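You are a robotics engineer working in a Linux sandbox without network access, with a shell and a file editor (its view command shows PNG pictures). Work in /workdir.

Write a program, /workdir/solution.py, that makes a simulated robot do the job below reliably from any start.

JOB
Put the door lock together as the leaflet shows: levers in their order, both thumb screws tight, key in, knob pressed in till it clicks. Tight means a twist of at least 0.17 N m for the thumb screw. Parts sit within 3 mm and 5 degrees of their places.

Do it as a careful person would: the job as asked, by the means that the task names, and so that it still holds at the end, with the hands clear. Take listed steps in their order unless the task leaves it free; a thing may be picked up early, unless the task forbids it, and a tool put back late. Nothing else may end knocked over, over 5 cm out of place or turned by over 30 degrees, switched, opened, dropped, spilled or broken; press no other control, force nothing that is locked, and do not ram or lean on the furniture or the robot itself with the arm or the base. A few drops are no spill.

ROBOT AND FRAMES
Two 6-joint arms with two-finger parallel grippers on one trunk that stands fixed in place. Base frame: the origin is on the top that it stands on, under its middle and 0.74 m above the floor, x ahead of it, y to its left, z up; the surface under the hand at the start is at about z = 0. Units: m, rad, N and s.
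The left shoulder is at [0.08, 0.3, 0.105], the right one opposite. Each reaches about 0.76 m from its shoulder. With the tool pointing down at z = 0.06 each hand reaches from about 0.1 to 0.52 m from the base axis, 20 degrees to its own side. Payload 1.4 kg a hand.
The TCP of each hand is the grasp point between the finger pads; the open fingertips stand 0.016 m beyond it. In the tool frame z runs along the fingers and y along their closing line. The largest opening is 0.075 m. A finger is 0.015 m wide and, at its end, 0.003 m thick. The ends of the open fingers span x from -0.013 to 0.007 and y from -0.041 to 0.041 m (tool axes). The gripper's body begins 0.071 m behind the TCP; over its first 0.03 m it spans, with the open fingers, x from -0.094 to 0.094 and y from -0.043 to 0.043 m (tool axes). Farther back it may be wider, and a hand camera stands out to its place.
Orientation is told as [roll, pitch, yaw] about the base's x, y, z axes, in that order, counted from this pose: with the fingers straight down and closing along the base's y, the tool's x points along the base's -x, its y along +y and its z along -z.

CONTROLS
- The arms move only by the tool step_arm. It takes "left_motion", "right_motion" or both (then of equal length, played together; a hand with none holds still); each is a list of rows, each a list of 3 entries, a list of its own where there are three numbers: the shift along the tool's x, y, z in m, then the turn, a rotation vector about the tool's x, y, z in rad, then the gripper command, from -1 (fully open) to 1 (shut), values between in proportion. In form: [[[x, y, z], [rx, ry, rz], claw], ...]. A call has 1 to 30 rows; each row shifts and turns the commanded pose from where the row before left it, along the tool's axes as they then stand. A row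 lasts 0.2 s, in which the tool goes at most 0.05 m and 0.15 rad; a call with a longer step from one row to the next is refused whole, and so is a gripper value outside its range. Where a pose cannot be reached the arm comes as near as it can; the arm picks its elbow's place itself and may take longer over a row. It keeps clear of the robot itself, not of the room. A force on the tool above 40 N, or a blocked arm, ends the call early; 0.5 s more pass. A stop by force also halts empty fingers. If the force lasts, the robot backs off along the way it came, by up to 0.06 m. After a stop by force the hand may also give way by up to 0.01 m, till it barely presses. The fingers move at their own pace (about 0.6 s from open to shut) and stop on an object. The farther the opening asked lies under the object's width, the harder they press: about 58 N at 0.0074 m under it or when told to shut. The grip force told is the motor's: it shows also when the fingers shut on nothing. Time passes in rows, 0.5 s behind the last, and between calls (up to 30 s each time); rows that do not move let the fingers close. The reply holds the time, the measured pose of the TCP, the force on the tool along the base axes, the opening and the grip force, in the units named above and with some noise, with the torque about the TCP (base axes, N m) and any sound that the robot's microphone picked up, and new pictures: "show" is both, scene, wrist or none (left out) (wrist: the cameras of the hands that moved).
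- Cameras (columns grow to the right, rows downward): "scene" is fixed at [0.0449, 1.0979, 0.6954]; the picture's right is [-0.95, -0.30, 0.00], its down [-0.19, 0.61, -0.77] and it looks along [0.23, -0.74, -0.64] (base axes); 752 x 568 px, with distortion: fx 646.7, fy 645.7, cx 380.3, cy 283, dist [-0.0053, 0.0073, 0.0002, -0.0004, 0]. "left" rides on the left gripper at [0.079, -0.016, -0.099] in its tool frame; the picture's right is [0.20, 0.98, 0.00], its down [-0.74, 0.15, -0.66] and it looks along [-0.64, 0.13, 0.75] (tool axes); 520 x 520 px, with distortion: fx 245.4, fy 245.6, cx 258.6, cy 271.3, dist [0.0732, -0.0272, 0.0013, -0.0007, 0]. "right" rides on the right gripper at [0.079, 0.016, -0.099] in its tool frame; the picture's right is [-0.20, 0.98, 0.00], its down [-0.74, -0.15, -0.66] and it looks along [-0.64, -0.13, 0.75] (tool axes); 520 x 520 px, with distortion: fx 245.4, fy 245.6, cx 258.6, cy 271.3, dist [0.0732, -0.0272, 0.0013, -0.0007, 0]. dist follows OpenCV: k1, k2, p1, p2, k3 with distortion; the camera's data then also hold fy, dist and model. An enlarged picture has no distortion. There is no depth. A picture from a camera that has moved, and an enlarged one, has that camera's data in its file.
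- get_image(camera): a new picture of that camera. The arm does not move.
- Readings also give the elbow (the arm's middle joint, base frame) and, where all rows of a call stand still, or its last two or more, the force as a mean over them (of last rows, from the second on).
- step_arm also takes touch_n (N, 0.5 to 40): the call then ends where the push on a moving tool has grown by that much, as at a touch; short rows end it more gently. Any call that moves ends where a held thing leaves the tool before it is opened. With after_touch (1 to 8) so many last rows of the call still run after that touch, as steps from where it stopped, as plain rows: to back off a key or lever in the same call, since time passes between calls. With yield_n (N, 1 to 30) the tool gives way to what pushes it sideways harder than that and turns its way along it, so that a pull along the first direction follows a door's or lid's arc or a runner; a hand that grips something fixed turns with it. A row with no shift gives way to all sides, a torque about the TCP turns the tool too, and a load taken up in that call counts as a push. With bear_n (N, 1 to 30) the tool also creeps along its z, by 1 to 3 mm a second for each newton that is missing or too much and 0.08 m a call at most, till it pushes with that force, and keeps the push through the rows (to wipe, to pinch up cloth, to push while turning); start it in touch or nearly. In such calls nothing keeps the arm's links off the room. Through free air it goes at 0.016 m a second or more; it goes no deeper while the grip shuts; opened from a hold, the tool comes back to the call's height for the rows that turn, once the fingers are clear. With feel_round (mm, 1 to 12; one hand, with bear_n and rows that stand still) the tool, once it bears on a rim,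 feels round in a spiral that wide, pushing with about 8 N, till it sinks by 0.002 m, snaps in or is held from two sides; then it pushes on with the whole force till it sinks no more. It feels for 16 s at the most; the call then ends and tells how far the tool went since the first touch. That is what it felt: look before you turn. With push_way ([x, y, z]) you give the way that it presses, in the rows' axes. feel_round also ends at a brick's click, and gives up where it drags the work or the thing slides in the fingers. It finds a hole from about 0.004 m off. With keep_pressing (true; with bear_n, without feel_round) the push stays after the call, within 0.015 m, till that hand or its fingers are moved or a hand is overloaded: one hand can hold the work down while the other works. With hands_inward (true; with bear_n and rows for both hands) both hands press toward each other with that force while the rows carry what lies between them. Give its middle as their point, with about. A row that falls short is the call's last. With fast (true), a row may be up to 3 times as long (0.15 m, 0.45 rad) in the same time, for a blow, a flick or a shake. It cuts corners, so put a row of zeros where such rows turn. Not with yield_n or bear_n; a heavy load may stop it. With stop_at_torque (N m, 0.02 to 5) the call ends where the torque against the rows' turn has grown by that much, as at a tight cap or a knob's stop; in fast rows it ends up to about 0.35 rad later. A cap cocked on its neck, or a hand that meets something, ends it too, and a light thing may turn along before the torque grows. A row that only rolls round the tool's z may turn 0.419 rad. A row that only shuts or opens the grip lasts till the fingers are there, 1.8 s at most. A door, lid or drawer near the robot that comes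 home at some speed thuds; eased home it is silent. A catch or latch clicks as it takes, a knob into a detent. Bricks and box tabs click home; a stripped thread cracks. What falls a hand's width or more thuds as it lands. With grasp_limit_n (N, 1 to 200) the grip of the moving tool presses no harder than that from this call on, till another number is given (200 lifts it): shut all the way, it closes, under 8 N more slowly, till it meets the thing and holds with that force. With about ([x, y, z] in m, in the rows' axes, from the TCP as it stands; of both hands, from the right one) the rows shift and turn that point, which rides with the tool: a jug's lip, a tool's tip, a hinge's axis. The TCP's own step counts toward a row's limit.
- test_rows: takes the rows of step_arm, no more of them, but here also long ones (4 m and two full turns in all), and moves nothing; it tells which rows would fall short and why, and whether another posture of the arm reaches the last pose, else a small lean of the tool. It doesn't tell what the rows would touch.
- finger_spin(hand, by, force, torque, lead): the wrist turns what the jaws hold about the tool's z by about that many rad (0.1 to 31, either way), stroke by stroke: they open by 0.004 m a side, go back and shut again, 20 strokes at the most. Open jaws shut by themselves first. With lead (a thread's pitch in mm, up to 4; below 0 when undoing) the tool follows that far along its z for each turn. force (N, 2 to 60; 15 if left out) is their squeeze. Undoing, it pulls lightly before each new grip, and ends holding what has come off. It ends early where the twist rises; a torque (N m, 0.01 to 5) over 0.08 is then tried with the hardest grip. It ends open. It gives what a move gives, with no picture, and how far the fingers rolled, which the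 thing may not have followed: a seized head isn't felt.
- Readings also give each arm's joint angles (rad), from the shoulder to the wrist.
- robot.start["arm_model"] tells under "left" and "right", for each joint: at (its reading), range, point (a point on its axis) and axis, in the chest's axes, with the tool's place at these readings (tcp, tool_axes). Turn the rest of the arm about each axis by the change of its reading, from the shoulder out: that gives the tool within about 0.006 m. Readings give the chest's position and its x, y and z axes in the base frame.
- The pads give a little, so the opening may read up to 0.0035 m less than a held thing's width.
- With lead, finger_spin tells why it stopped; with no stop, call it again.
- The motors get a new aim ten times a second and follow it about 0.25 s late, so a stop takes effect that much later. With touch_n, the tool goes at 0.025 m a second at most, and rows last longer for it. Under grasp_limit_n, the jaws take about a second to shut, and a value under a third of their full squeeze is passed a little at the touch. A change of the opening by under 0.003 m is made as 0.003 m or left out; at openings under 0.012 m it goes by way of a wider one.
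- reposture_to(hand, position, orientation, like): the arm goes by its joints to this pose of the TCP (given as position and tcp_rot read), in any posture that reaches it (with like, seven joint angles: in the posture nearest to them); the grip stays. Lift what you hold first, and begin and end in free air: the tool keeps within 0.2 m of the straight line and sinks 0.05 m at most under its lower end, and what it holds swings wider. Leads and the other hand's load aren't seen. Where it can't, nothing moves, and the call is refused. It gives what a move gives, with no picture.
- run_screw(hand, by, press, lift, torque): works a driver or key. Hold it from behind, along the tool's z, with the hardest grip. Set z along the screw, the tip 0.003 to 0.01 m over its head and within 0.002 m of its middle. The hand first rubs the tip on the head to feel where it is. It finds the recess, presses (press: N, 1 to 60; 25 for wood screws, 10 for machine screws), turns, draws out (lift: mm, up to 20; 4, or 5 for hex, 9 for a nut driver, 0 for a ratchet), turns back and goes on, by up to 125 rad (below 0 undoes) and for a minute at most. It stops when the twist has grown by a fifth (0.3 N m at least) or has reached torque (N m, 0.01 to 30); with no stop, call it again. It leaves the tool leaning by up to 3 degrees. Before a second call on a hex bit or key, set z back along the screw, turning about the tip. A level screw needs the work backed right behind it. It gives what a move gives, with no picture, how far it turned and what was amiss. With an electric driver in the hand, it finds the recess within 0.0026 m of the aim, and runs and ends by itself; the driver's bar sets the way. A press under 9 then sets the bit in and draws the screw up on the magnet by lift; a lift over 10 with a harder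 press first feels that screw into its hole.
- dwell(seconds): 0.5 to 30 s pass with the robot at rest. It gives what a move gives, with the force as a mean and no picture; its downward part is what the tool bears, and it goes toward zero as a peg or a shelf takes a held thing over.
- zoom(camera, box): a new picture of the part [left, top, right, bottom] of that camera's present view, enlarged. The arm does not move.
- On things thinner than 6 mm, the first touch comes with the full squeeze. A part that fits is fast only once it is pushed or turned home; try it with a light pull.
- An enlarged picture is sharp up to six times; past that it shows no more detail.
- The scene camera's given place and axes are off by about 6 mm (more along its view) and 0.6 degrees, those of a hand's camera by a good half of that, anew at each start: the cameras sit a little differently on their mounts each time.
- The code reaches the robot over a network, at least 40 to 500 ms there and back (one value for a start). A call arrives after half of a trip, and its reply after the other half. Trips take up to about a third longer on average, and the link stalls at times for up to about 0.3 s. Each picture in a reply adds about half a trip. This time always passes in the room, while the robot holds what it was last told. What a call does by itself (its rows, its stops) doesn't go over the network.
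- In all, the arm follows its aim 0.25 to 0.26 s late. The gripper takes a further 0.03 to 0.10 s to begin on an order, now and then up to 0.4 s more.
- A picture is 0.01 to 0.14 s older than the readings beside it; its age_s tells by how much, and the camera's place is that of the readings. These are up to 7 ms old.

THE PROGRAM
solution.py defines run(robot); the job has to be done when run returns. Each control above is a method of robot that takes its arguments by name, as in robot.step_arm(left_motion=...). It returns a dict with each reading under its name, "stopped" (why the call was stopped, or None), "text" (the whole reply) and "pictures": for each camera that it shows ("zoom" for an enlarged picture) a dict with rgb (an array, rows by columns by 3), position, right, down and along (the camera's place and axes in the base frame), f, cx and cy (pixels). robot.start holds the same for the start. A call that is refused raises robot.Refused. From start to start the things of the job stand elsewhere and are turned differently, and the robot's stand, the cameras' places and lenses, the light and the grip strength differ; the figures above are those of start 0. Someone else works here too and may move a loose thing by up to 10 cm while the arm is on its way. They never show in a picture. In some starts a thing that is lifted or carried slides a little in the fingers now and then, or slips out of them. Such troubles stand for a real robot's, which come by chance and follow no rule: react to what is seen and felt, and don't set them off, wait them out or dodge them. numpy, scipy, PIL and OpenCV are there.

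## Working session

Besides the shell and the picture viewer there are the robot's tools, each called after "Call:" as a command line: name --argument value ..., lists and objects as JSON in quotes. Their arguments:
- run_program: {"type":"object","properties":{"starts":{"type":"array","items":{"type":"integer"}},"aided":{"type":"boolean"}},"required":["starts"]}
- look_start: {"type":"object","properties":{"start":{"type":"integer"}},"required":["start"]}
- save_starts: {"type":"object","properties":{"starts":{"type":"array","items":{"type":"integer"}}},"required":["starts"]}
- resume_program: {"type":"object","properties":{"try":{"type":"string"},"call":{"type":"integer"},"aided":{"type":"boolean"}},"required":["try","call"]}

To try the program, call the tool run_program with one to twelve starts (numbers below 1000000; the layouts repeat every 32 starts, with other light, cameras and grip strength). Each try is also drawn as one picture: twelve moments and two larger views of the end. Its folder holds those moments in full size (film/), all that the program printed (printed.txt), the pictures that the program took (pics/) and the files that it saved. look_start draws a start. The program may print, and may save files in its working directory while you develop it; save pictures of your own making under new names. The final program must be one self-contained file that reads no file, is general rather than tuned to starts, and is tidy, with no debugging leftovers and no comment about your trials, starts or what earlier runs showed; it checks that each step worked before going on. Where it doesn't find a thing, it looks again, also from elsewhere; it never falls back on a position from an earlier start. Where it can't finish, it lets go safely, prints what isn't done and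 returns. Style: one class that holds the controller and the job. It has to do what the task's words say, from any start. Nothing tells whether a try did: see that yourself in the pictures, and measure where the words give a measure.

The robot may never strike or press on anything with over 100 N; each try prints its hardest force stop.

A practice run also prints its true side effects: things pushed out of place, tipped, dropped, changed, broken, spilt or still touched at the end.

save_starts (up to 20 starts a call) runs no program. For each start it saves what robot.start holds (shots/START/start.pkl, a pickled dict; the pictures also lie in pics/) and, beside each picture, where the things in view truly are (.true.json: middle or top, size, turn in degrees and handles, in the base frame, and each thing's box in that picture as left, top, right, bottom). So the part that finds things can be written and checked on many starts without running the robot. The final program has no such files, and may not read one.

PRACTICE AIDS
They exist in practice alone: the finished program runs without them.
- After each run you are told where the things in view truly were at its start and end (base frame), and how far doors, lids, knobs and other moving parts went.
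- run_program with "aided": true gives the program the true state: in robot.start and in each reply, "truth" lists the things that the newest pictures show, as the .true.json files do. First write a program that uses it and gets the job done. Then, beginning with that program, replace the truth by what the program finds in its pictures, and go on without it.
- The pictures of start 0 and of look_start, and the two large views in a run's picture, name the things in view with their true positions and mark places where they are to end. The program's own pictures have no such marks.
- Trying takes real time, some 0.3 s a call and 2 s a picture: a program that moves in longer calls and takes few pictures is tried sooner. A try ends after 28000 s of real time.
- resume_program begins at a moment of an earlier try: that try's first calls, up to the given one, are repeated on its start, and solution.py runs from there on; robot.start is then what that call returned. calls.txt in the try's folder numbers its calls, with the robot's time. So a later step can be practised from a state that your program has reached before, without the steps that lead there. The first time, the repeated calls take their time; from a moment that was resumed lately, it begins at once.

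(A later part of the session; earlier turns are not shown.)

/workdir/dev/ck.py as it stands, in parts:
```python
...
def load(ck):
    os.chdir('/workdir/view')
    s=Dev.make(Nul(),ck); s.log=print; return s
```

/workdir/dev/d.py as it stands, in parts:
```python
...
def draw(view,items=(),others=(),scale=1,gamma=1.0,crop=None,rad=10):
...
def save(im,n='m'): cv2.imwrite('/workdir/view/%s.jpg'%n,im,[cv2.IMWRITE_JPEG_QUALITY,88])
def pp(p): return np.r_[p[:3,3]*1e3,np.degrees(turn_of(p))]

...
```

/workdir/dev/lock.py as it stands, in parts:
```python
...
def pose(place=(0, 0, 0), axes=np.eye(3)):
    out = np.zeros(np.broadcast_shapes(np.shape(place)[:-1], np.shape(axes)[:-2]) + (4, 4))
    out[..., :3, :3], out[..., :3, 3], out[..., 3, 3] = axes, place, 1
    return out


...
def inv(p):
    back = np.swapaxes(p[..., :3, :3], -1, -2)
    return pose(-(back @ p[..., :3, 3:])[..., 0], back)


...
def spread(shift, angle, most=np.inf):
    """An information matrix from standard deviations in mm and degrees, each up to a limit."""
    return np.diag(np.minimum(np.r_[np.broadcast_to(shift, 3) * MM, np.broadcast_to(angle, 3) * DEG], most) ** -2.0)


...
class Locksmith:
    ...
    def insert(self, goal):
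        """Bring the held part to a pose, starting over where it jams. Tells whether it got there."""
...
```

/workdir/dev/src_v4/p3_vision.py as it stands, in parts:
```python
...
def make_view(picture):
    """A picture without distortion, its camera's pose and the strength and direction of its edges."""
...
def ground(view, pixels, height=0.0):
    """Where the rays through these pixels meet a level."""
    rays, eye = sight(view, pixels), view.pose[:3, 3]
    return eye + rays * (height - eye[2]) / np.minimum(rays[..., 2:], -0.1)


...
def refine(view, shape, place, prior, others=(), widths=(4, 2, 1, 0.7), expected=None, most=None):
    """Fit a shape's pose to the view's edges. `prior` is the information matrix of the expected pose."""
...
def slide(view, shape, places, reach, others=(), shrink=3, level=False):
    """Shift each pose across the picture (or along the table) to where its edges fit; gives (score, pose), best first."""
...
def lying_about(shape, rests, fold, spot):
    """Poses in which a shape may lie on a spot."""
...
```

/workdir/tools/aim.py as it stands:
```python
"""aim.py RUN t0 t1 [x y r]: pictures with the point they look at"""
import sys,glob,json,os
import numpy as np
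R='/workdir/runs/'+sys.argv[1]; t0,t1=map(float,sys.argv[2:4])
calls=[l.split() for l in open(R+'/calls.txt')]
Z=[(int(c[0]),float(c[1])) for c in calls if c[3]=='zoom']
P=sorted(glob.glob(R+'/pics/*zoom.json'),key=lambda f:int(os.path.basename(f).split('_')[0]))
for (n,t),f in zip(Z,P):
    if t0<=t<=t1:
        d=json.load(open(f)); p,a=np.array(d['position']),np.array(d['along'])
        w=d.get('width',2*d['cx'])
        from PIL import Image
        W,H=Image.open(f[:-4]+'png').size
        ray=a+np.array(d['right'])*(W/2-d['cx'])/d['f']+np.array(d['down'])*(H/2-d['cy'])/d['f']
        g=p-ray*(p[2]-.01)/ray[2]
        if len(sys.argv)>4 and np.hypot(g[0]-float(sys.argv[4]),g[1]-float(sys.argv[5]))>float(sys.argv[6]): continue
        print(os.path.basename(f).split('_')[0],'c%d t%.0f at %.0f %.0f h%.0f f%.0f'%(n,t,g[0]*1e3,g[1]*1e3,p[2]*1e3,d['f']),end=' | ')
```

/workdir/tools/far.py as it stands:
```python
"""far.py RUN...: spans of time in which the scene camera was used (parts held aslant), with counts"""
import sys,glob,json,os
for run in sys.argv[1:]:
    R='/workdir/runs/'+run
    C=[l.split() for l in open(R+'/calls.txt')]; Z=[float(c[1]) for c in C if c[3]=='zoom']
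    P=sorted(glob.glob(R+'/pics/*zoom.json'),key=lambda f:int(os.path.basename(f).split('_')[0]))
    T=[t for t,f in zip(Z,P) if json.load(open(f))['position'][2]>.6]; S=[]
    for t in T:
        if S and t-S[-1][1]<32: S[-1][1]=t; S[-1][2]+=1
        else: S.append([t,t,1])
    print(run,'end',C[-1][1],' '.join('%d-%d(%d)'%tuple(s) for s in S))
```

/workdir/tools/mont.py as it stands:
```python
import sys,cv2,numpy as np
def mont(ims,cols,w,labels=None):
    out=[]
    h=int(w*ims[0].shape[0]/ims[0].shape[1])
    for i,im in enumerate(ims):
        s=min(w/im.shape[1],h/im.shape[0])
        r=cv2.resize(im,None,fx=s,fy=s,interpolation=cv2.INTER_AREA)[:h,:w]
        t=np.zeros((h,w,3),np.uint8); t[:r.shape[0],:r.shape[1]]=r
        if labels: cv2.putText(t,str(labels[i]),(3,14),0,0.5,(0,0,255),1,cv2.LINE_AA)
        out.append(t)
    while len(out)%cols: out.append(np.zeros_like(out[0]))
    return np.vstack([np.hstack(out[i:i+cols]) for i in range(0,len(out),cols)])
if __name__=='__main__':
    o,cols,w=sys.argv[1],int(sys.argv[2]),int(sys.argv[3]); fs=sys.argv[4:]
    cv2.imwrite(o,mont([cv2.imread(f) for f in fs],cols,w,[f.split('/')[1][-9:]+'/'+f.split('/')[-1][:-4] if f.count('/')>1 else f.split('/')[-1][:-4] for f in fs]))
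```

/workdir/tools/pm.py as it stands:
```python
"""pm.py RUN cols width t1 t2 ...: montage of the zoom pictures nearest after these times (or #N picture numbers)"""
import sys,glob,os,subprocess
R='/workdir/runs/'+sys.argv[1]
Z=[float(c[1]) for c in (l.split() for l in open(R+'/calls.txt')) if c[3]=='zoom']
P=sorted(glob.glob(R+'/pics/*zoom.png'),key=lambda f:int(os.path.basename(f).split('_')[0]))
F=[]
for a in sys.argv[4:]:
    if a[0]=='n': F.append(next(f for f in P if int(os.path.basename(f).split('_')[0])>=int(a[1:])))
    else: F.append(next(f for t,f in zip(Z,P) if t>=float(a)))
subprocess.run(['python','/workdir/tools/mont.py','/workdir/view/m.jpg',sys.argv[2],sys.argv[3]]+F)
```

```bash
cd /workdir && python tools/far.py 051_start242; python tools/aim.py 051_start242 1150 2200 | fold -w 4000
```

```text
051_start242 end 2093.0 
643 c596 t1158 at 367 229 h175 f282 | 644 c597 t1160 at 355 205 h174 f346 | 647 c600 t1164 at 334 246 h156 f349 | 648 c601 t1164 at 335 246 h156 f348 | 650 c603 t1167 at 335 246 h157 f347 | 652 c605 t1170 at 336 247 h157 f346 | 656 c609 t1175 at 336 246 h153 f342 | 657 c610 t1176 at 335 246 h153 f343 | 661 c614 t1179 at 336 245 h150 f339 | 665 c618 t1184 at 335 247 h150 f334 | 669 c622 t1189 at 333 248 h179 f368 | 670 c623 t1189 at 332 248 h179 f372 | 673 c625 t1194 at 432 376 h193 f252 | 674 c626 t1194 at 383 382 h193 f1042 | 679 c631 t1205 at 386 382 h161 f899 | 688 c640 t1220 at 329 246 h196 f368 | 689 c641 t1222 at 334 273 h196 f1078 | 692 c644 t1226 at 330 248 h181 f465 | 693 c645 t1226 at 330 247 h181 f462 | 697 c649 t1231 at 330 247 h176 f454 | 699 c651 t1234 at 330 247 h177 f457 | 701 c653 t1236 at 329 248 h177 f456 | 703 c655 t1239 at 329 246 h177 f457 | 704 c656 t1240 at 329 247 h177 f456 | 708 c660 t1243 at 330 246 h169 f444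 | 712 c664 t1247 at 329 248 h169 f445 | 717 c669 t1254 at 326 249 h199 f491 | 718 c670 t1254 at 326 248 h199 f487 | 721 c672 t1263 at 253 382 h186 f254 | 722 c673 t1264 at 243 337 h185 f1050 | 725 c676 t1269 at 244 335 h153 f899 | 736 c687 t1292 at 350 146 h194 f252 | 737 c688 t1293 at 342 165 h194 f1060 | 740 c691 t1297 at 345 193 h178 f302 | 741 c692 t1297 at 346 192 h178 f301 | 744 c695 t1301 at 347 192 h176 f296 | 746 c697 t1304 at 348 191 h176 f296 | 748 c699 t1306 at 347 192 h176 f297 | 750 c701 t1309 at 348 192 h176 f297 | 751 c702 t1309 at 348 192 h176 f296 | 753 c704 t1311 at 348 193 h171 f288 | 758 c709 t1316 at 348 193 h171 f288 | 762 c713 t1322 at 346 192 h171 f289 | 764 c715 t1324 at 345 193 h173 f293 | 766 c717 t1326 at 347 194 h174 f293 | 768 c719 t1329 at 348 195 h173 f292 | 771 c721 t1332 at 348 192 h173 f290 | 772 c722 t1332 at 348 192 h173 f291 | 775 c725 t1335 at 347 195 h171 f291 | 779 c729 t1340 at 348 193 h171 f289 | 784 c734 t1346 at 342 201 h201 f336 | 786 c736 t1350 at 396 225 h199 f393 | 788 c738 t1356 at 332 281 h174 f321 | 790 c740 t1360 at 400 202 h310 f380 | 792 c742 t1364 at 382 328 h309 f386 | 794 c744 t1367 at 223 345 h259 f309 | 796 c746 t1371 at 259 226 h258 f306 | 798 c748 t1377 at 491 386 h222 f389 | 799 c749 t1378 at 499 441 h222 f642 | 801 c751 t1382 at 483 436 h224 f387 | 802 c752 t1382 at 500 422 h224 f511 | 804 c754 t1394 at 562 418 h122 f252 | 805 c755 t1394 at 506 409 h122 f930 | 807 c757 t1399 at 482 437 h311 f385 | 810 c759 t1404 at 385 347 h237 f389 | 811 c760 t1404 at 329 339 h236 f523 | 813 c762 t1408 at 322 375 h222 f384 | 814 c763 t1409 at 322 351 h221 f585 | 816 c765 t1421 at 309 538 h222 f387 | 817 c766 t1422 at 336 502 h222 f890 | 819 c768 t1426 at 317 486 h223 f380 | 820 c769 t1426 at 345 483 h223 f926 | 822 c771 t1434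 at 556 359 h314 f394 | 824 c773 t1438 at 409 503 h310 f381 | 826 c775 t1441 at 409 367 h311 f380 | 828 c777 t1445 at 347 339 h222 f384 | 829 c778 t1446 at 328 325 h222 f589 | 831 c780 t1450 at 333 360 h228 f386 | 832 c781 t1451 at 332 334 h228 f560 | 834 c783 t1462 at 264 706 h220 f384 | 835 c784 t1463 at 234 661 h220 f640 | 837 c786 t1466 at 215 638 h222 f378 | 838 c787 t1467 at 241 652 h221 f615 | 840 c789 t1474 at 489 253 h220 f381 | 841 c790 t1475 at 498 229 h220 f926 | 844 c792 t1479 at 499 269 h224 f386 | 845 c793 t1479 at 499 244 h223 f933 | 847 c795 t1484 at 347 459 h226 f381 | 848 c796 t1485 at 336 421 h227 f792 | 850 c798 t1490 at 343 385 h228 f381 | 851 c799 t1491 at 329 406 h228 f810 | 853 c801 t1502 at 205 72 h313 f380 | 855 c803 t1506 at 428 70 h312 f385 | 857 c805 t1509 at 407 281 h304 f379 | 859 c807 t1513 at 249 247 h327 f351 | 861 c809 t1516 at 185 500 h256 f310 | 863 c811 t1521 at 392 460 h308 f379 | 865 c813 t1524 at 394 651 h310 f385 | 867 c815 t1528 at 154 646 h310 f383 | 869 c817 t1534 at 290 642 h230 f386 | 870 c818 t1535 at 317 605 h229 f764 | 872 c820 t1539 at 297 598 h225 f382 | 873 c821 t1540 at 324 595 h225 f790 | 875 c823 t1549 at 318 608 h224 f383 | 876 c824 t1550 at 293 634 h225 f447 | 878 c826
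 t1553 at 261 660 h219 f384 | 879 c827 t1554 at 279 648 h219 f451 | 882 c829 t1558 at 253 688 h229 f390 | 883 c830 t1558 at 220 666 h229 f638 | 885 c832 t1562 at 215 641 h228 f384 | 886 c833 t1563 at 237 652 h227 f560 | 888 c835 t1569 at 356 333 h222 f389 | 889 c836 t1570 at 327 325 h222 f594 | 891 c838 t1574 at 333 361 h230 f388 | 892 c839 t1574 at 332 337 h229 f556 | 894 c841 t1586 at 172 322 h206 f306 | 895 c842 t1586 at 117 296 h206 f750 | 898 c845 t1591 at 154 305 h196 f347 | 899 c846 t1592 at 109 269 h196 f876 | 901 c848 t1595 at 324 454 h228 f387 | 902 c849 t1596 at 336 412 h228 f823 | 904 c851 t1600 at 307 408 h220 f378 | 905 c852 t1601 at 335 405 h220 f826 | 907 c854 t1609 at 279 687 h314 f388 | 909 c856 t1612 at 97 685 h315 f386 | 911 c858 t1615 at 65 534 h258 f302 | 913 c860 t1618 at 270 536 h308 f376 | 915 c862 t1623 at 496 365 h308 f384 | 917 c864 t1626 at 271 395 h262 f313 | 919 c866 t1630 at 126 427 h209 f252 | 921 c868 t1634 at 184 171 h258 f305 | 923 c870 t1638 at 304 168 h312 f383 | 926 c872 t1642 at 507 168 h307 f379 | 928 c874 t1645 at 527 -13 h317 f390 | 930 c876 t1648 at 326 -2 h305 f370 | 932 c878 t1651 at 162 -18 h314 f381 | 934 c880 t1658 at 353 623 h237 f389 | 935 c881 t1659 at 307 621 h237 f566 | 938 c884 t1667 at 267 602 h228 f381 | 939 c885 t1668 at 295 601 h228 f636 | 941 c887 t1680 at 355 350 h221 f376 | 942 c888 t1681 at 326 343 h221 f562 | 944 c890 t1684 at 321 393 h226 f386 | 945 c891 t1685 at 322 367 h226 f578 | 947 c893 t1694 at 493 399 h226 f386 | 948 c894 t1695 at 500 447 h226 f619 | 950 c896 t1699 at 476 447 h220 f375 | 951 c897 t1700 at 499 431 h220 f472 | 953 c899 t1710 at 307 694 h223 f380 | 954 c900 t1710 at 327 669 h222 f491 | 956 c902 t1713 at 309 659 h222 f386 | 957 c903 t1714 at 329 646 h221 f563 | 959 c905 t1717 at 307 670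 h228 f391 | 960 c906 t1718 at 322 626 h228 f862 | 962 c908 t1721 at 305 617 h222 f376 | 963 c909 t1722 at 335 614 h223 f864 | 965 c911 t1727 at 304 427 h223 f382 | 966 c912 t1728 at 340 403 h223 f827 | 969 c914 t1732 at 332 459 h226 f385 | 970 c915 t1733 at 335 432 h227 f842 | 972 c917 t1751 at 730 530 h94 f252 | 973 c918 t1752 at 509 496 h94 f886 | 975 c920 t1758 at 469 511 h305 f378 | 977 c922 t1761 at 258 679 h227 f390 | 978 c923 t1762 at 218 675 h227 f650 | 980 c925 t1766 at 213 642 h225 f379 | 981 c926 t1767 at 237 657 h225 f540 | 983 c928 t1772 at 318 490 h220 f387 | 984 c929 t1774 at 341 487 h220 f939 | 986 c931 t1778 at 322 530 h227 f388 | 987 c932 t1778 at 335 506 h226 f946 | 989 c934 t1786 at 400 578 h310 f386 | 991 c936 t1790 at 407 452 h309 f379 | 993 c938 t1793 at 262 679 h225 f390 | 994 c939 t1794 at 219 675 h225 f647 | 996 c941 t1798 at 211 644 h226 f380 | 997 c942 t1799 at 235 658 h225 f540 | 999 c944 t1806 at 356 347 h224 f380 | 1000 c945 t1807 at 326 343 h224 f567 | 1002 c947 t1811 at 323 392 h224 f384 | 1003 c948 t1811 at 323 367 h223 f572 | 1005 c950 t1823 at 253 696 h224 f386 | 1006 c951 t1824 at 208 657 h224 f588 | 1009 c953 t1827 at 203 628 h228 f384 | 1010 c954 t1828 at 225 638 h229 f509 | 1012 c956 t1839 at 187 59 h317 f396 | 1014 c958 t1843 at 429 71 h310 f383 | 1016 c960 t1846 at 410 278 h307 f382 | 1018 c962 t1850 at 252 249 h327 f348 | 1020 c964 t1853 at 185 503 h258 f310 | 1022 c966 t1858 at 392 461 h307 f379 | 1024 c968 t1861 at 397 652 h312 f386 | 1026 c970 t1864 at 156 646 h309 f383 | 1028 c972 t1872 at 291 637 h227 f384 | 1029 c973 t1873 at 318 605 h227 f764 | 1031 c975 t1877 at 298 597 h226 f380 | 1032 c976 t1877 at 325 598 h226 f776 | 1034 c978 t1883 at 319 607 h225 f383 | 1035 c979 t1884 at 294 631 h225 f448 | 1037 c981 t1888 at 261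 660 h220 f383 | 1038 c982 t1888 at 280 648 h220 f453 | 1040 c984 t1899 at 337 339 h215 f371 | 1041 c985 t1900 at 329 324 h216 f571 | 1043 c987 t1904 at 334 358 h228 f389 | 1044 c988 t1905 at 333 338 h228 f560 | 1046 c990 t1916 at 257 674 h215 f378 | 1047 c991 t1917 at 242 624 h216 f442 | 1050 c993 t1920 at 231 597 h225 f383 | 1051 c994 t1921 at 249 607 h225 f457 | 1054 c997 t1932 at 166 324 h205 
f306 | 1055 c998 t1933 at 118 294 h205 f754 | 1058 c1001 t1937 at 163 306 h206 f348 | 1059 c1002 t1938 at 111 279 h205 f876 | 1061 c1004 t1941 at 344 427 h232 f383 | 1062 c1005 t1942 at 332 420 h232 f852 | 1064 c1007 t1947 at 328 452 h223 f385 | 1065 c1008 t1948 at 329 425 h223 f800 | 1067 c1010 t1958 at 274 690 h312 f386 | 1069 c1012 t1961 at 100 684 h315 f386 | 1071 c1014 t1964 at 68 534 h261 f307 | 1073 c1016 t1967 at 273 536 h309 f379 | 1075 c1018 t1972 at 498 363 h310 f387 | 1077 c1020 t1975 at 279 356 h312 f390 | 1080 c1023 t1980 at 124 423 h210 f252 | 1083 c1026 t1984 at 184 171 h258 f305 | 1085 c1028 t1988 at 304 164 h313 f387 | 1087 c1030 t1991 at 506 170 h307 f380 | 1089 c1032 t1994 at 527 -15 h318 f391 | 1092 c1035 t1998 at 324 -5 h309 f375 | 1094 c1037 t2002 at 159 -20 h316 f385 | 1096 c1039 t2011 at 356 621 h237 f387 | 1097 c1040 t2012 at 315 619 h237 f764 | 1100 c1043 t2020 at 298 602 h230 f386 | 1101 c1044 t2021 at 322 602 h230 f790 | 1104 c1046 t2028 at 464 368 h217 f376 | 1106 c1048 t2031 at 468 365 h219 f382 | 1108 c1050 t2037 at 323 653 h225 f381 | 1109 c1051 t2038 at 286 617 h225 f430 | 1111 c1053 t2042 at 266 596 h199 f385 | 1112 c1054 t2042 at 286 605 h198 f457 | 1114 c1056 t2051 at 357 343 h225 f384 | 1115 c1057 t2052 at 326 330 h225 f536 | 1117 c1059 t2056 at 324 381 h225 f385 | 1118 c1060 t2056 at 324 356 h224 f540 | 1120 c1062 t2065 at 283 678 h224 f389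 | 1121 c1063 t2066 at 226 683 h224 f571 | 1123 c1065 t2069 at 224 654 h227 f384 | 1124 c1066 t2070 at 244 666 h227 f457 | 1127 c1069 t2083 at 168 325 h204 f304 | 1128 c1070 t2084 at 119 295 h204 f745 | 1131 c1073 t2089 at 164 307 h205 f348 | 1132 c1074 t2090 at 111 279 h206 f877 | 
```

```bash
cd /workdir && python tools/pm.py 051_start242 4 400 n737 n750 n751 n753 n758 n762 n768 n772 n779 n784 n786 n788; cat dev/ck.py; cat dev/exp.py
```

```text
from harness import *
class Nul:
    Refused=Exception
    def __init__(s): s.start={}
def load(ck):
    os.chdir('/workdir/view')
    s=Dev.make(Nul(),ck); s.log=print; return s
from harness import *
def run(robot):
    cfg=json.load(open('/workdir/dev/cfg.json')); cfg=cfg.get(os.getcwd().split('start')[-1],cfg); s=Dev.make(robot,cfg.get('ck'))
    try:
        if 'parts' not in cfg: s.work()
        else:
            if not cfg.get('ck'): s.find_lock(); s.find_leaflet(); s.find_parts()
            for name in cfg['parts']:
                if name in s.parts: s.fit_part(name)
                else: exec(name)
    except Exception: print(traceback.format_exc()[-500:]); s.log(traceback.format_exc())
    print(len(s.seated),s.robot.n,round(time.time()-s.t0))
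```

View /workdir/view/m.jpg

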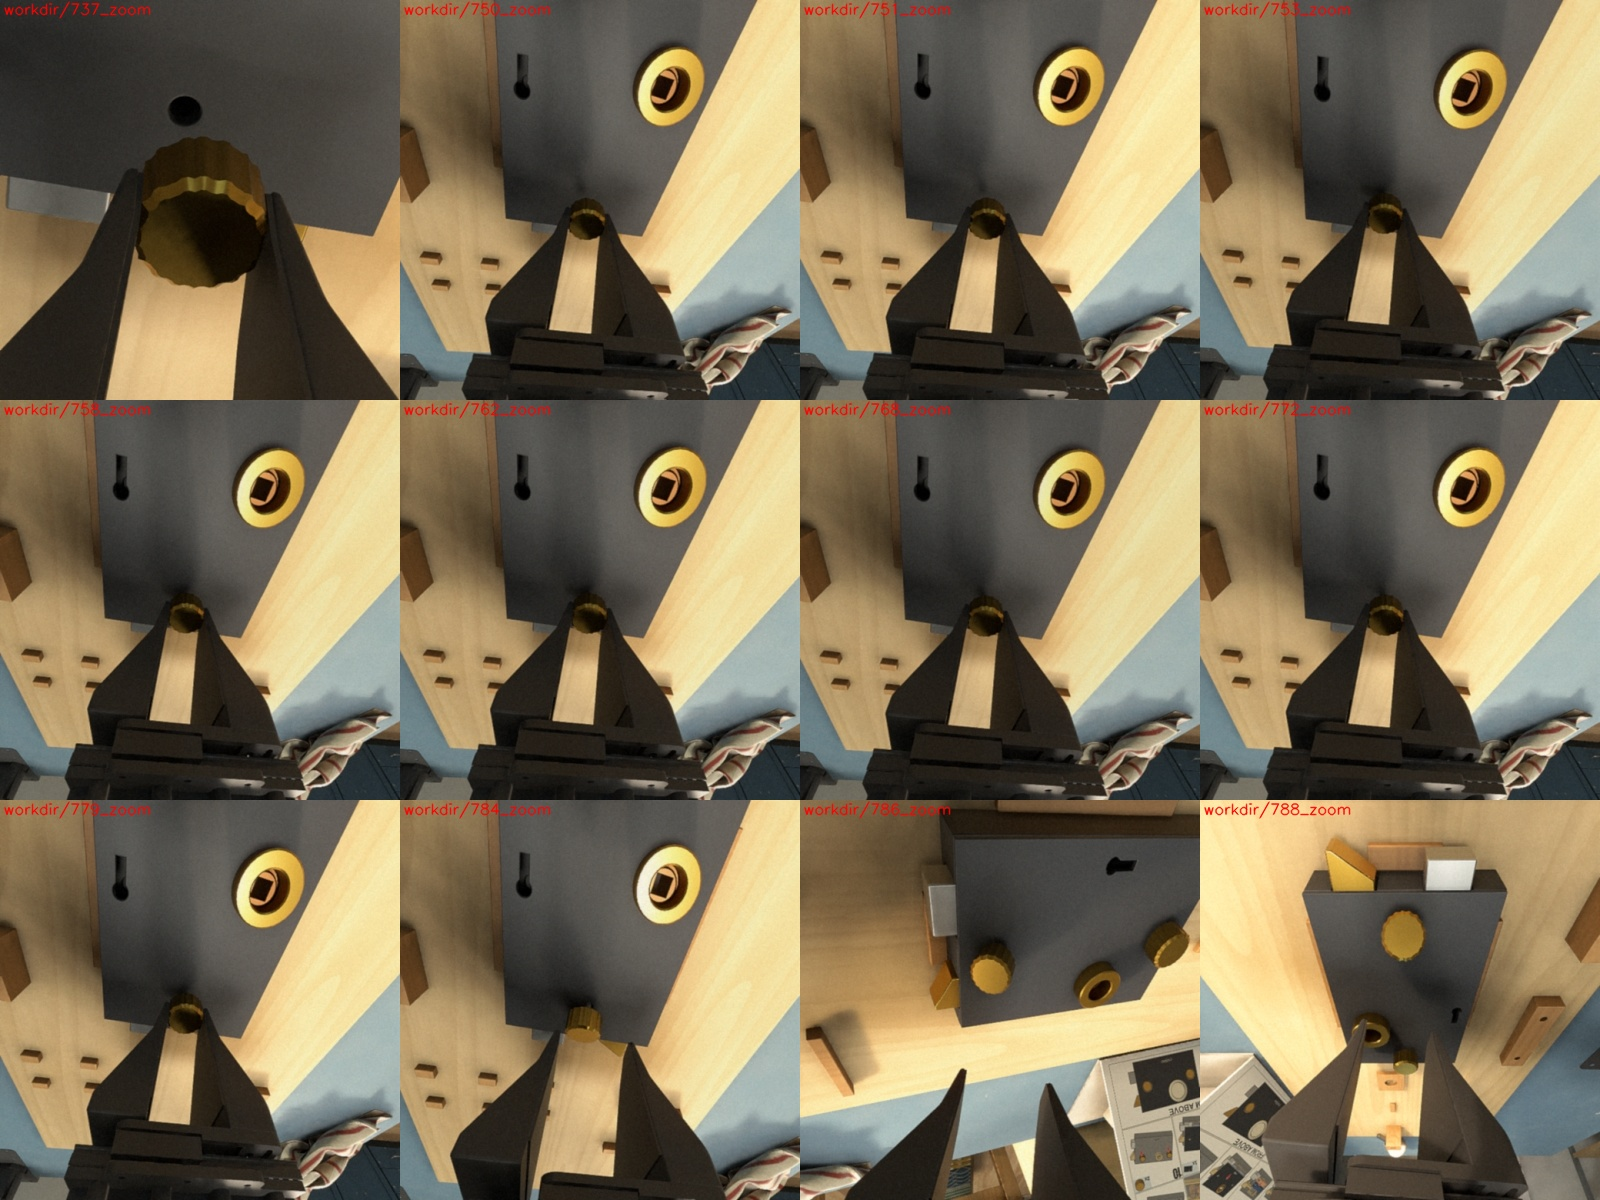

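```bash
cd /workdir && cat dev/harness.py; ls -t runs/*/*.pkl 2>/dev/null | head -20; ls -t dev/*.pkl | head; sed -n 1,197p src/p3_vision.py | grep -n "^def " 
```

```text
"""logging, overlays and checkpoints round the real class"""
import os,pickle,traceback,time,json,functools
import lock as L
from lock import *
from d import draw,pp,NAMES
np.set_printoptions(precision=1,suppress=True,linewidth=250)
class Rob:
    def __init__(s,robot,log): s.r=robot; s.start=robot.start; s.n=0; s.log=log; s.Refused=robot.Refused; s.truth={}; s.t=0; s.spent={}
    def __getattr__(s,name):
        f=getattr(s.r,name)
        def call(**k):
            s.n+=1; t0=time.time(); r=f(**k); s.last=r; s.spent[name]=s.spent.get(name,0)+time.time()-t0
            for t in r.get('truth',[]): s.truth[t['name'],tuple(t['centre'])]=t
            if 'time' in r: s.t=r['time']
            if name not in('zoom','test_rows','get_image'):
                extra=[l for l in r['text'].split('\n') if not l.startswith(('left_','right_','time','chest','left joints allow'))]
                kk={a:b for a,b in k.items() if a!='left_motion'}
                line='   [%d] %s %s %s z%.1f F%s T%.2f gap%.1f g%.0f %s %s'%(s.n,name[:4],len(k.get('left_motion',[])),kk or '',r['left_position'][2]*1e3,np.array(r['left_ft_force']),r['left_wrist_torque'][2],r['left_finger_gap']*1e3,r['left_grasp_force'],'STOP '+r['stopped'] if r['stopped'] else '',' '.join(extra)[:300])
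                s.log(line)
            return r
        return call
class Dev(Locksmith):
    def log(s,*a):
        with open('log.txt','a') as f: print(*a,file=f)
    def ov(s,view,items,tag,others=None):
        os.makedirs('ov',exist_ok=True)
        cv2.imwrite('ov/%04d_%s.jpg'%(s.robot.n,tag.replace(' ','_')),draw(view,items,s.hand_in(view) if others is None else others,scale=2,gamma=.7,rad=14),[1,85])
    def keep(s,tag):
        d={k:v for k,v in vars(s).items() if k not in('robot','parts','fingers','case','body','things','fixed','reply','held','v')}
        d['things']={n:p for n,(_,p) in s.things.items()}; d['n']=s.robot.n; d['board']=s.fixed[1][1]; d['start']={k:v for k,v in s.robot.start.items()}
        d['held']=s.held and {k:v for k,v in vars(s.held).items() if k!='shape'}
        pickle.dump(d,open('ck_%s.pkl'%tag.replace(' ','_'),'wb')); s.log('== checkpoint',tag,'call',s.robot.n,'t %.0f'%s.robot.t,'real %.0f'%(time.time()-s.t0),{k[:4]:round(v) for k,v in s.robot.spent.items()})
    @classmethod
    def make(c,robot,ck=None):
        s=c.__new__(c); R=Rob(robot,s.log)
        if ck:
            d=pickle.load(open(ck,'rb')); now=robot.start; R.start=d.pop('start'); R.n=d.pop('n')
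        s.__init__(R)
        if ck:
            vars(s).update(d); s.things={n:(s.parts[n].shape,p) for n,p in d['things'].items()}
            s.blind=0
            if isinstance(s.bounds,dict): s.foot=s.bounds['shoulder'][1]; s.floor=TABLE; s.bounds=[v for k,v in s.bounds.items() if k!='unseen']
            s.held=d['held'] and NS(shape=s.parts[d['held']['name']].shape,**d['held'])
            s.fixed=[(s.case,np.eye(4))]+[(b,d.get('board',np.eye(4))) for b in board_shapes()]
            if 'left_joint angles' in now: s.read(now)
        s.t0=time.time(); return s
    def look(s,*a):
        s.v=super().look(*a); return s.v
    def examine(s,spot):
        b=set(s.things); t=time.time(); super().examine(spot); s.log('examine',spot[:2]*1e3,'->',[(n,pp(s.things[n][1]).round()) for n in set(s.things)-b],'%.0fs'%(time.time()-t))
    def identify(s,views,spot):
        os.makedirs('id',exist_ok=True); s.idn=getattr(s,'idn',0)+1
        pickle.dump(dict(views=[(v.rgb,v.f,v.centre,v.pose) for v in views],spot=spot,things={n:p for n,(_,p) in s.things.items()},merits=s.merits,seated=s.seated,gap=s.gap,flaws=s.flaws,stand=s.stand,board=s.fixed[1][1],truth=s.robot.truth),open('id/%04d_%d.pkl'%(s.robot.n,s.idn),'wb'))
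        F=super().identify(views,spot); seen=[]
        for f in F:
            if f.name not in [a for a,_ in seen]: seen.append((f.name,round(float(f.merit),2)))
        s.log('  id',s.robot.n,seen[:3])
        for k,v in enumerate(views): s.ov(v,[(s.parts[F[0].name].shape,F[0].pose)] if F else [],'id%d_%d'%(s.idn,k))
        return F
    def plan(s,name,k=0,*a):
        t=time.time(); P=super().plan(name,k,*a)
        if P is None: s.log('PLAN',name,'NONE',pp(s.things[name][1])); s.keep('noplan '+name); return P
        G=s.parts[name].grips[P.index]; g=P.goal@G
        s.log('PLAN',name,k,'final' if P.final else 'STAGE','at',P.tool[:3,3]*1e3,'tip',carry(G,TIP*Z)*1e3,'w %.1f+%.0f'%(s.parts[name].widths[P.index]*1e3,P.slack*1e3),'lean %.0f/%.0f'%tuple(np.degrees(np.arccos(-np.array([P.tool[2,2],g[2,2]]).clip(-1,1)))),'goal',pp(P.goal).round(),'%.0fs'%(time.time()-t)); return P
    def fit_part(s,name): super().fit_part(name); s.keep(name)
    def fasten(s,name): super().fasten(name); s.keep('tight '+name)
    def find_leaflet(s): super().find_leaflet(); s.log('LEAFLET',pp(s.bounds[-1][1]),s.bounds[-1][1] is not LEAFLET); s.ov(s.v,[s.bounds[-1]],'leaflet')
    def find_lock(s): super().find_lock(); s.keep('lock')
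    def find_parts(s,near=None):
        s.log('FIND',s.missing() if s.things else 'all'); super().find_parts(near); s.log('FOUND; missing',s.missing()); s.keep('found' if near is None else 'refound')
    def travel(s,q):
        r=super().travel(q)
        if not r: s.log('TRAVEL failed')
        return r
    def resight(s,view,name,expected,prior,others):
        f=super().resight(view,name,expected,prior,others); sh=s.parts[name].shape; d=twist_to(expected,f.pose,carry(expected,sh.middle))
        who=traceback.extract_stack()[-2].name
        s.log('  %s %d %s score %.2f n %d'%(who,s.robot.n,name,f.score,f.count),d[:3]*1e3,np.degrees(d[3:]))
        if who!='see_grip' or prior[0][0]>1: s.ov(view,[(sh,f.pose)],who,others)
        return f
    def watch(s):
        l=s.local; p=super().watch(); h=s.held; P=s.parts[h.name]; g=getattr(s,'goal',P.seat); d=twist_to(g,p,carry(g,P.shape.middle*(1,1,h.name=='spring')))
        s.log('  WATCH %d off'%s.robot.n,d[:3]*1e3,np.degrees(d[3:]),'L',twist_to(l,s.local,p[:3,3])[:3]*1e3,s.true(h.name) if h.name=='knob' else '')
        s.ov(s.v,[(h.shape,p)]+s.lock(),'watch'); return p
    def insert(s,goal):
        s.goal=goal; r=super().insert(goal); s.log('INSERT ->',r); return r
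    def locate(s,name,views,G):
        p=super().locate(name,views,G); P=s.parts[name]
        if p is None: s.log('  locate none'); s.ov(views[-1],[(P.shape,G[0])],'locate'); return p
        d=twist_to(G[0],p,carry(G[0],P.shape.middle)); s.log('  locate',s.robot.n,len(views),d[:3]*1e3,np.degrees(d[3:])); s.ov(views[-1],[(P.shape,p)]+s.lock(),'locate'); return p
    def sits(s,name,*a):
        r=super().sits(name,*a); s.log('SITS',name,r,s.true(name)); return r
    def true(s,name):
        return [(t['centre'],t.get('yaw'),t.get('tilt')) for t in s.robot.last.get('truth',[]) if NAMES.get(t['name'],'').split()[-1:]==name.split()[-1:] and ('lever' not in name or NAMES[t['name']]==name)]
    def let_go(s,*a):
        s.log('LET GO',s.held and s.held.name,s.holding()); super().let_go(*a)
    def straighten(s,plan):
        r=super().straighten(plan); s.log('STRAIGHTEN ->',r); return r
    def probe(s,goal):
        e=getattr(s,'err',None); s.log('PROBE',e)
        if e is not None:
            s.held.grip=s.held.grip@nudged(np.eye(4),np.r_[np.array(e[:2])*MM,0,np.array(e[2:])*DEG,0],.062*Z); s.err=None
            s.shift(pose(.0045*Z)@goal@inv(s.held.grip),.002,False)
        super().probe(goal); s.log('PROBE done',s.true('key'))
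    def make_room(s):
        s.log('ROOM'); super().make_room(); s.log('ROOM done',s.true('latch bolt'))
    def upset(s,axis,angle):
        seat=s.parts['key'].seat; tool=pose(carry(seat,.07*Z))@spun(np.pi*Y); tool=min((tool,tool@spun(np.pi*Z)),key=lambda t:t[0,0]); s.come_over(tool,.03); s.shift(tool,.003,False); s.set_fingers(0)
        s.shift(pose(.007*Z)@tool,.002,False); t=nudged(pose(.005*Z)@tool,np.r_[0*Z,np.array(axis)*angle*DEG],np.array([-.005,-.041,.029]))
        s.shift(t,.002,False); s.shake(s.solve(t,s.q)[0],WRIST,False); s.let_go(.02); s.seated.remove('key'); s.log('UPSET',axis,angle,s.sits('key',0,1)); s.fit_part('key')
    def twist(s,angle):
        P=s.plan('key',0,True); assert s.grasp(P); seat=s.parts['key'].seat
        t=nudged(s.tool(),np.r_[0*Z,Z*angle*DEG],seat[:3,3]); s.shift(t,.002,False); s.shake(s.solve(t,s.q)[0],WRIST,False); s.let_go(.02); s.note('key',seat); s.log('TWISTED',angle); s.travel(s.home)
    def line_up(s,goal,sill):
        super().line_up(goal,sill)
        if getattr(s,'fake',0): s.fake=0; s.held.axis=turn(Y*.5)@s.held.axis; s.log('FAKE SWING')
    def shove(s,mm):
        P=s.plan('latch bolt',0); assert s.grasp(P); t=pose(mm*MM*X)@s.tool(); s.shift(t,.001,False); s.shake(s.solve(t,s.q)[0],WRIST,False); s.let_go(s.held.width+.01); s.note('latch bolt',s.parts['latch bolt'].seat); s.log('SHOVED')
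    def throw(s,name,ball,heading):
        K=s.parts[name]; P=s.plan(name,0); assert s.take(P); s.keep('throw')
        R=[turn(Z*(heading+a)*DEG)@tipped(0,-73) for a in range(0,360,20)]; G=[]
        for r in R:
            p=pose((0,0,0),r); c=carry(p,(0,0,.067)); low=carry(p,K.shape.skin)[:,2].min(); b=carry(s.stand,(*ball,0))
            G+=list(pose((b[0]-c[0],b[1]-c[1],TABLE-low+.001))@p@spun(np.outer(np.arange(0,360,4),Z)*DEG))
        G=np.array(G); c=s.rate(name,G@inv(s.held.grip),s.held.width+.01,.025); s.log('THROW',c.min()); assert np.isfinite(c.min()); s.put_down(G[c.argmin()]); s.forget(name)
    def take(s,plan):
        r=super().take(plan); s.log('TAKE ->',r,'gap %.1f'%(s.gap*1e3)); return r
    def dip(s,a,f=False): q=s.q[1]; r=super().dip(a,f); s.log('  dip %.0f -> %.0f'%((a-q)*1e3,(s.q[1]-q)*1e3),'' if r else 'HELD','lag %.0f'%((s.command-s.q-s.bias)[1]*1e3)); return r
    def shake(s,aim,joints=1,*a):
        q=s.q; super().shake(aim,joints,*a); s.log('  shake',np.round((aim-q)*1e3*joints),'miss',np.round((s.q-np.where(joints,aim,q))*1e3))
    def anchor(s,view,*a):
        p=view.pose; r=super().anchor(view,*a); s.log('  anchor',s.robot.n,r,twist_to(p,view.pose,ground(view,(260,260)))[:3]*1e3); return r
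    def tighten(s,n): r=super().tighten(n); s.log('TIGHTEN',n,r); return r
    def press(s,n): r=super().press(n); s.log('PRESS',n,r); return r
    def overlook(s,p):
        v=super().overlook(p); s.log('  overlook',s.robot.n,v is not None)
        pass
        return v
    def snap(s,p,tag,slope=28,n=2,reach=.24,r=.1):
        V=[]
        for k in range(n):
            v=s.view_of(np.array(p)*MM,reach,.16,slope,V); s.anchor(v); v=s.look(np.array(p)*MM,r); V.append(v)
        pickle.dump([altered(v) for v in V],open('snap_%s.pkl'%tag,'wb'))
runs/049_start137/ck_key.pkl
runs/049_start137/ck_knob.pkl
runs/046_start149/ck_key.pkl
runs/044_start149/ck_refound.pkl
runs/044_start149/ck_key.pkl
runs/043_start146/ck_knob.pkl
runs/043_start146/ck_found.pkl
runs/043_start149/ck_key.pkl
runs/043_start146/ck_throw.pkl
runs/043_start146/ck_cover.pkl
runs/043_start149/ck_cover.pkl
runs/043_start146/ck_follower.pkl
runs/043_start149/ck_found.pkl
runs/043_start149/ck_lock.pkl
runs/043_start146/ck_lock.pkl
runs/042_start146/ck_found.pkl
runs/042_start146/ck_cover.pkl
runs/042_start146/ck_spring.pkl
runs/042_start149/ck_key.pkl
runs/042_start146/ck_follower.pkl
3:def pose_of(picture):
7:def make_view(picture):
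19:def edge_tensor(rgb):
26:def altered(view, **changes):
30:def blanked(view, mask, points, radius):
38:def px_per_mm(view, point):
42:def disc(width):
46:def sharp(view):
51:def coiled(view, point):
60:def project(view, points):
65:def sight(view, pixels):
71:def ground(view, pixels, height=0.0):
77:def in_picture(view, pixels):
82:def edge_strength(tensor, nx, ny):
89:def edge_peaks(view, points, normals, reach):
101:def refine(view, shape, place, prior, others=(), widths=(4, 2, 1, 0.7), expected=None, most=None):
125:def edge_maps(view, shrink):
137:def slide(view, shape, places, reach, others=(), shrink=3, level=False):
161:def track(view, shape, expected, shift, angle, others):
174:def hue_at(view, shape, place, others):
186:def lying_about(shape, rests, fold, spot):ls: cannot access 'dev/*.pkl': No such file or directory
```

```bash
cd /workdir && ls runs/*/ck_latch_bolt.pkl | tail -12; sed -n 95,197p src/p3_vision.py; cat dev/d.py | head -60; cat > tools/t_fol.py <<'E'
import sys,json; sys.path.insert(0,'/workdir/dev')
from ck import *
s=load('/workdir/runs/043_start146/ck_follower.pkl'); s.keep=lambda *a:0; s.allowed=lambda p:True
print(pp(s.stand), pp(inv(s.stand)))
R='/workdir/runs/051_start228/pics/'
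def pic(n):
    f=R+'%03d_zoom.png'%n; d=json.load(open(f[:-3]+'json')); d['rgb']=cv2.imread(f)[...,::-1].copy(); v=make_view(d); return v
P=s.parts['follower']; ims=[]
for n in (51,56,251,254):
    v=pic(n); c=ground(v,np.array(v.rgb.shape[1::-1])/2,0.01); best=None
    for G in lying_about(P.shape,P.rests[3:],1,c*(1,1,0)):
        for _,p in slide(v,P.shape,G,0.03,[],4,level=True)[:6]:
            f=refine(v,P.shape,p,spread(10,15),[],(8,5,3,2,1,.7))
            if best is None or f.score>best.score: best=f
    print(n,best.score,pp(best.pose),best.pose[2,:3].round(2).tolist(),best.pose[:3,2].round(2).tolist())
    ims.append(cv2.resize(draw(v,[(P.shape,best.pose)],[],scale=1,gamma=.7),(400,400)))
    np.save('/workdir/view/fol%d.npy'%n,best.pose)
cv2.imwrite('/workdir/view/m.jpg',np.hstack(ims))
E
python tools/t_fol.py
```

```text
runs/037_start98/ck_latch_bolt.pkl
runs/038_start106/ck_latch_bolt.pkl
runs/038_start109/ck_latch_bolt.pkl
runs/039_start102/ck_latch_bolt.pkl
runs/039_start104/ck_latch_bolt.pkl
runs/039_start107/ck_latch_bolt.pkl
runs/039_start99/ck_latch_bolt.pkl
runs/040_start135/ck_latch_bolt.pkl
runs/040_start137/ck_latch_bolt.pkl
runs/040_start140/ck_latch_bolt.pkl
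runs/040_start142/ck_latch_bolt.pkl
runs/042_start146/ck_latch_bolt.pkl
    sure, size = edge_strength(cv2.remap(view.tensor, at, None, cv2.INTER_LINEAR), flat[:, :1], flat[:, 1:])
    a, b, c = size[:, :-2], size[:, 1:-1], size[:, 2:]
    peak = (b >= a) & (b > c)
    return gain, steps[1:-1] + np.where(peak, 0.5 * (a - c) / np.minimum(a - 2 * b + c, -1e-9), 0), sure[:, 1:-1] * peak


def refine(view, shape, place, prior, others=(), widths=(4, 2, 1, 0.7), expected=None, most=None):
    """Fit a shape's pose to the view's edges. `prior` is the information matrix of the expected pose."""
    expected = place if expected is None else expected
    pivot = carry(expected, shape.middle)
    for width in widths:
        points, normals = outline(shape, place, view.pose[:3, 3], others, most)
        keep = in_picture(view, project(view, points)[0])
        if keep.sum() < 12:
            return NS(pose=place, score=0.0, count=0, share=0.0, info=prior, points=points)
        points, normals = points[keep], normals[keep]
        gain, offsets, weights = edge_peaks(view, points, normals, int(3 * width) + 4)
        rows = np.c_[normals, np.cross(points - pivot, normals)] * gain[:, None]
        step, pull = np.zeros(6), twist_to(place, expected, pivot)
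        for _ in range(8):
            miss = offsets - (rows @ step)[:, None]
            like = weights * np.exp(-0.5 * (miss / width) ** 2)
            trust = like / (like.sum(1, keepdims=True) + 0.15) / (2 * width) ** 2
            info = (rows.T * trust.sum(1)) @ rows + prior
            step += np.linalg.solve(info, rows.T @ (trust * miss).sum(1) + prior @ (pull - step))
        place = nudged(place, step, pivot)
    score = (weights * np.exp(-0.5 * (miss / view.blur) ** 2)).max(1)
    return NS(pose=place, score=float(score.mean()), count=len(score), share=keep.mean(), info=info, points=points)


def edge_maps(view, shrink):
    """Blurred maps of the edges in each of 12 directions, at a coarser scale."""
    if shrink not in view.maps:
        maps = []
        for a in np.arange(12, dtype=np.float32) * np.float32(np.pi / 12):
            sure = edge_strength(view.tensor, np.cos(a), np.sin(a))[0]
            sure = cv2.dilate(cv2.blur(sure, (3, 3)), np.ones((shrink | 1,) * 2))[::shrink, ::shrink]
            maps.append(cv2.GaussianBlur(sure, (0, 0), 0.7))
        view.maps[shrink] = np.array(maps) - 0.5 * np.mean(maps, 0)
    return view.maps[shrink]


def slide(view, shape, places, reach, others=(), shrink=3, level=False):
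    """Shift each pose across the picture (or along the table) to where its edges fit; gives (score, pose), best first."""
    eye, out = view.pose[:3, 3], []
    r = int(np.ceil(reach * view.f / max(project(view, carry(places[0], shape.middle))[1], 0.05) / shrink))
    padded = np.pad(edge_maps(view, shrink), ((0, 0), (2 * r, 2 * r), (2 * r, 2 * r)))
    windows = np.lib.stride_tricks.sliding_window_view(padded, (2 * r + 1, 2 * r + 1), (1, 2))
    for place in places:
        points, normals = outline(shape, place, eye, others, 500)
        cells = np.round(project(view, points)[0] / shrink).astype(int) + r
        keep = ((cells >= 0) & (cells < windows.shape[2:0:-1])).all(1)
        flat = normals[keep] @ view.pose[:3, :2]
        bins = np.round(np.arctan2(flat[:, 1], flat[:, 0]) / np.pi * 12).astype(int) % 12
        total = windows[bins, cells[keep, 1], cells[keep, 0]].sum(0) / (len(points) + 10)
        middle = carry(place, shape.middle)
        best = np.array(np.unravel_index(total.argmax(), total.shape)[::-1])
        pixel = project(view, middle)[0] + (best - r) * shrink
        if level:
            moved = pose(ground(view, pixel, middle[2]) - middle) @ place
        else:
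            moved = nudged(place, np.r_[0, 0, 0, np.cross(unit(middle - eye), sight(view, pixel))], eye)
        out.append((float(total.max()), moved))
    return sorted(out, key=lambda each: -each[0])


def track(view, shape, expected, shift, angle, others):
    """The best fit of a shape near an expected pose, with doubts in mm and degrees."""
    middle, prior = carry(expected, shape.middle), spread(shift, angle)
    ray = unit(middle - view.pose[:3, 3])
    steps = (0, -1, 1, -2, 2)[:1 + 2 * min(int(np.max(angle) * DEG * shape.size / 0.004), 2)]
    depths = (0, -1, 1)[:1 + 2 * (np.max(shift) > 3)]
    guesses = [nudged(expected, np.r_[ray * d * np.max(shift) * MM, ray * a * np.max(angle) * DEG], middle)
               for a in steps for d in depths]
    starts = [expected] + [place for _, place in slide(view, shape, guesses, 2.5 * np.max(shift) * MM, others)[:3]]
    fits = [refine(view, shape, place, prior, others, (5, 3, 1.5), expected, 600) for place in starts]
    return refine(view, shape, max(fits, key=lambda fit: fit.score).pose, prior, others, (1.5, 1, 0.7), expected)


def hue_at(view, shape, place, others):
    """The hue (degrees) of a shape's visible skin, or None where glare or greyness hides it."""
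    points = carry(place, shape.skin)
    pixels = project(view, points[in_sight(points, view.pose[:3, 3], [(shape, place), *others])])[0]
    x, y = np.round(pixels[in_picture(view, pixels)]).astype(int).T
    colours = view.rgb[y, x]
    plain = (colours.max(1) < 248) & (np.ptp(colours, axis=1) > 0.2 * colours.max(1) + 5)
    if plain.sum() < max(10, 0.2 * len(plain)):
        return None
    return 2.0 * np.median(cv2.cvtColor(colours[None, plain], cv2.COLOR_RGB2HSV)[0, :, 0])


def lying_about(shape, rests, fold, spot):
    """Poses in which a shape may lie on a spot."""
    out = []
    for rest in rests:
        points = shape.skin @ rest.T
        place = pose(spot - np.r_[(rest @ shape.middle)[:2], points[:, 2].min()], rest)
        span = 2 * np.pi / (fold if abs(rest[2, 2]) > 0.99 else 1)
        count = max(1, int(np.ceil(span * max(norm(np.ptp(points, axis=0)[:2]), 0.045) / 0.011)))
        out.append(nudged(place, np.outer(np.arange(count) * span / count, np.eye(6)[5]), spot))
    return out


import sys,pickle,glob,time; sys.path.insert(0,'/workdir/dev'); sys.path.insert(0,'/workdir/tools')
from lock import *
from mont import mont
np.set_printoptions(precision=2,suppress=True,linewidth=200)
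def draw(view,items=(),others=(),scale=1,gamma=1.0,crop=None,rad=10):
    im=(255*(view.rgb[...,::-1]/255.)**gamma).astype(np.uint8)
    im=cv2.resize(im,None,fx=scale,fy=scale,interpolation=cv2.INTER_CUBIC); allp=[]
    items=list(items)
    for k,(sh,p) in enumerate(items):
        pts,_=outline(sh,p,view.pose[:3,3],list(others)+[it for j,it in enumerate(items) if j!=k and not it[0].members])
        if not len(pts): continue
        px,d=project(view,pts); px=((px+.5)*scale-.5)[d>.01]
        if k==0: allp=px
        for x,y in px:
            if abs(x)<1e4 and abs(y)<1e4: cv2.circle(im,(int(x*16),int(y*16)),rad,[(0,0,255),(0,255,0),(255,0,255),(255,255,0)][k%4],-1,cv2.LINE_AA,4)
    if crop and len(allp):
        c=(allp.min(0)+allp.max(0))/2; h=int((allp.max(0)-allp.min(0)).max()/2+crop); im=cv2.getRectSubPix(im,(2*h,2*h),tuple(c))
    return im
def ortho(view,place,xr,yr,z,res=8,grid=10,gamma=1.0):
    xs=np.arange(xr[0],xr[1],1/res); ys=np.arange(yr[1],yr[0],-1/res)
    P=np.stack([*np.meshgrid(xs,ys),np.full((len(ys),len(xs)),z)],-1)*MM
    im=cv2.remap(view.rgb[...,::-1].copy(),project(view,carry(place,P))[0].astype(np.float32),None,cv2.INTER_CUBIC)
    im=(255*(im/255.)**gamma).astype(np.uint8); o=im.copy()
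    if not grid: return im
    for x in range(int(np.ceil(xr[0]/grid))*grid,xr[1],grid):
        u=int((x-xr[0])*res); cv2.line(o,(u,0),(u,9999),(0,255,255),1); cv2.putText(im,str(x),(u+1,10),0,.4,(0,0,255),1);cv2.putText(o,str(x),(u+1,10),0,.4,(0,0,255),1)
    for y in range(int(np.ceil(yr[0]/grid))*grid,yr[1],grid):
        v=int((yr[1]-y)*res); cv2.line(o,(0,v),(9999,v),(0,255,255),1); cv2.putText(im,str(y),(0,v-1),0,.4,(0,0,255),1);cv2.putText(o,str(y),(0,v-1),0,.4,(0,0,255),1)
    return cv2.addWeighted(im,.75,o,.25,0)
def save(im,n='m'): cv2.imwrite('/workdir/view/%s.jpg'%n,im,[cv2.IMWRITE_JPEG_QUALITY,88])
def pp(p): return np.r_[p[:3,3]*1e3,np.degrees(turn_of(p))]

NAMES={'latch bolt':'latch bolt','spindle follower':'follower','coil spring':'spring','dead bolt':'dead bolt','brass lock lever':'brass lever','copper lock lever':'copper lever','blued lock lever':'blue lever','lock cover':'cover','door key':'key','thumb screw':'first screw','door knob':'knob'}
_S=[]
def smith(start):
    import copy
    s=Locksmith.__new__(Locksmith)
    import lock
    if not _S: _S.append((lock_parts(),board_shapes(),[finger_shape(1),finger_shape(-1)]))
    a,b,c=lock.lock_parts,lock.board_shapes,lock.finger_shape
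    lock.lock_parts=lambda:_S[0][0]; lock.finger_shape=lambda k:_S[0][2][k<0]
    s.__init__(NS(start=start)); lock.lock_parts,lock.finger_shape=a,c
    return s
def survey(start):
    f=sorted(glob.glob('/workdir/runs/*_start%d/survey.pkl'%start))[-1]; D=NS(**pickle.load(open(f,'rb')))
    s=smith(D.start); s.stand,s.flaws,s.sightings,s.mount_seen=D.stand,D.flaws,[x if len(x)==5 else (*x[:3],s.case.middle,x[3]) for x in D.sightings],D.mount_seen
    s.fixed=[(b,np.eye(4)) for b in [s.case]+_S[0][1]]
    s.foot=s.stand @ pose(s.points[0] * (1, 1, 0))
    s.bounds = [(block(-42, 42, -42, 42, 0, 140), s.foot), (block(-38, 38, -102, 102, 0, 22), s.foot),(block(-440, 10, -5, 200, -5, 300), pose(-.01*X)@LEAFLET)]
    D.s=s; D.views=[]
    for o in D.out:
        v=make_view(o['pic']); v.raw=v.pose; v.q=o['q']; v.way=o['way']; v.tag=o['tag']; v.thing=o.get('thing'); v.gap=o['gap']
        v.pose=o['pose'] if o['tag']=='cal' or o.get('anchored') else s.arm(v.q,v.way)[0]@s.lens(); D.views.append(v)
    D.true=[(NAMES[n],carry(D.W,t['centre']),t) for n,ts in D.truth.items() if n in NAMES for t in ts]
    return D
[ 247.8 -325.1  -12.     0.     0.    89. ] [321.  253.2  12.    0.    0.  -89. ]
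51 0.39819335234764286 [513.5 142.8   5.   58.5  68.9  49.9] [-0.31, 0.95, 0.06] [0.99, -0.15, 0.06]
56 0.4158495367099242 [511.6 139.9   7.1  59.2  71.3  46. ] [-0.36, 0.93, 0.01] [0.98, -0.18, 0.01]
251 0.49862268556404643 [510.2 138.6   9.6  60.   71.4  46.4] [-0.35, 0.94, 0.0] [0.98, -0.18, 0.0]
254 0.36641945324903513 [511.2 140.    3.5  56.   65.8  53.6] [-0.28, 0.95, 0.13] [0.98, -0.13, 0.13]
```

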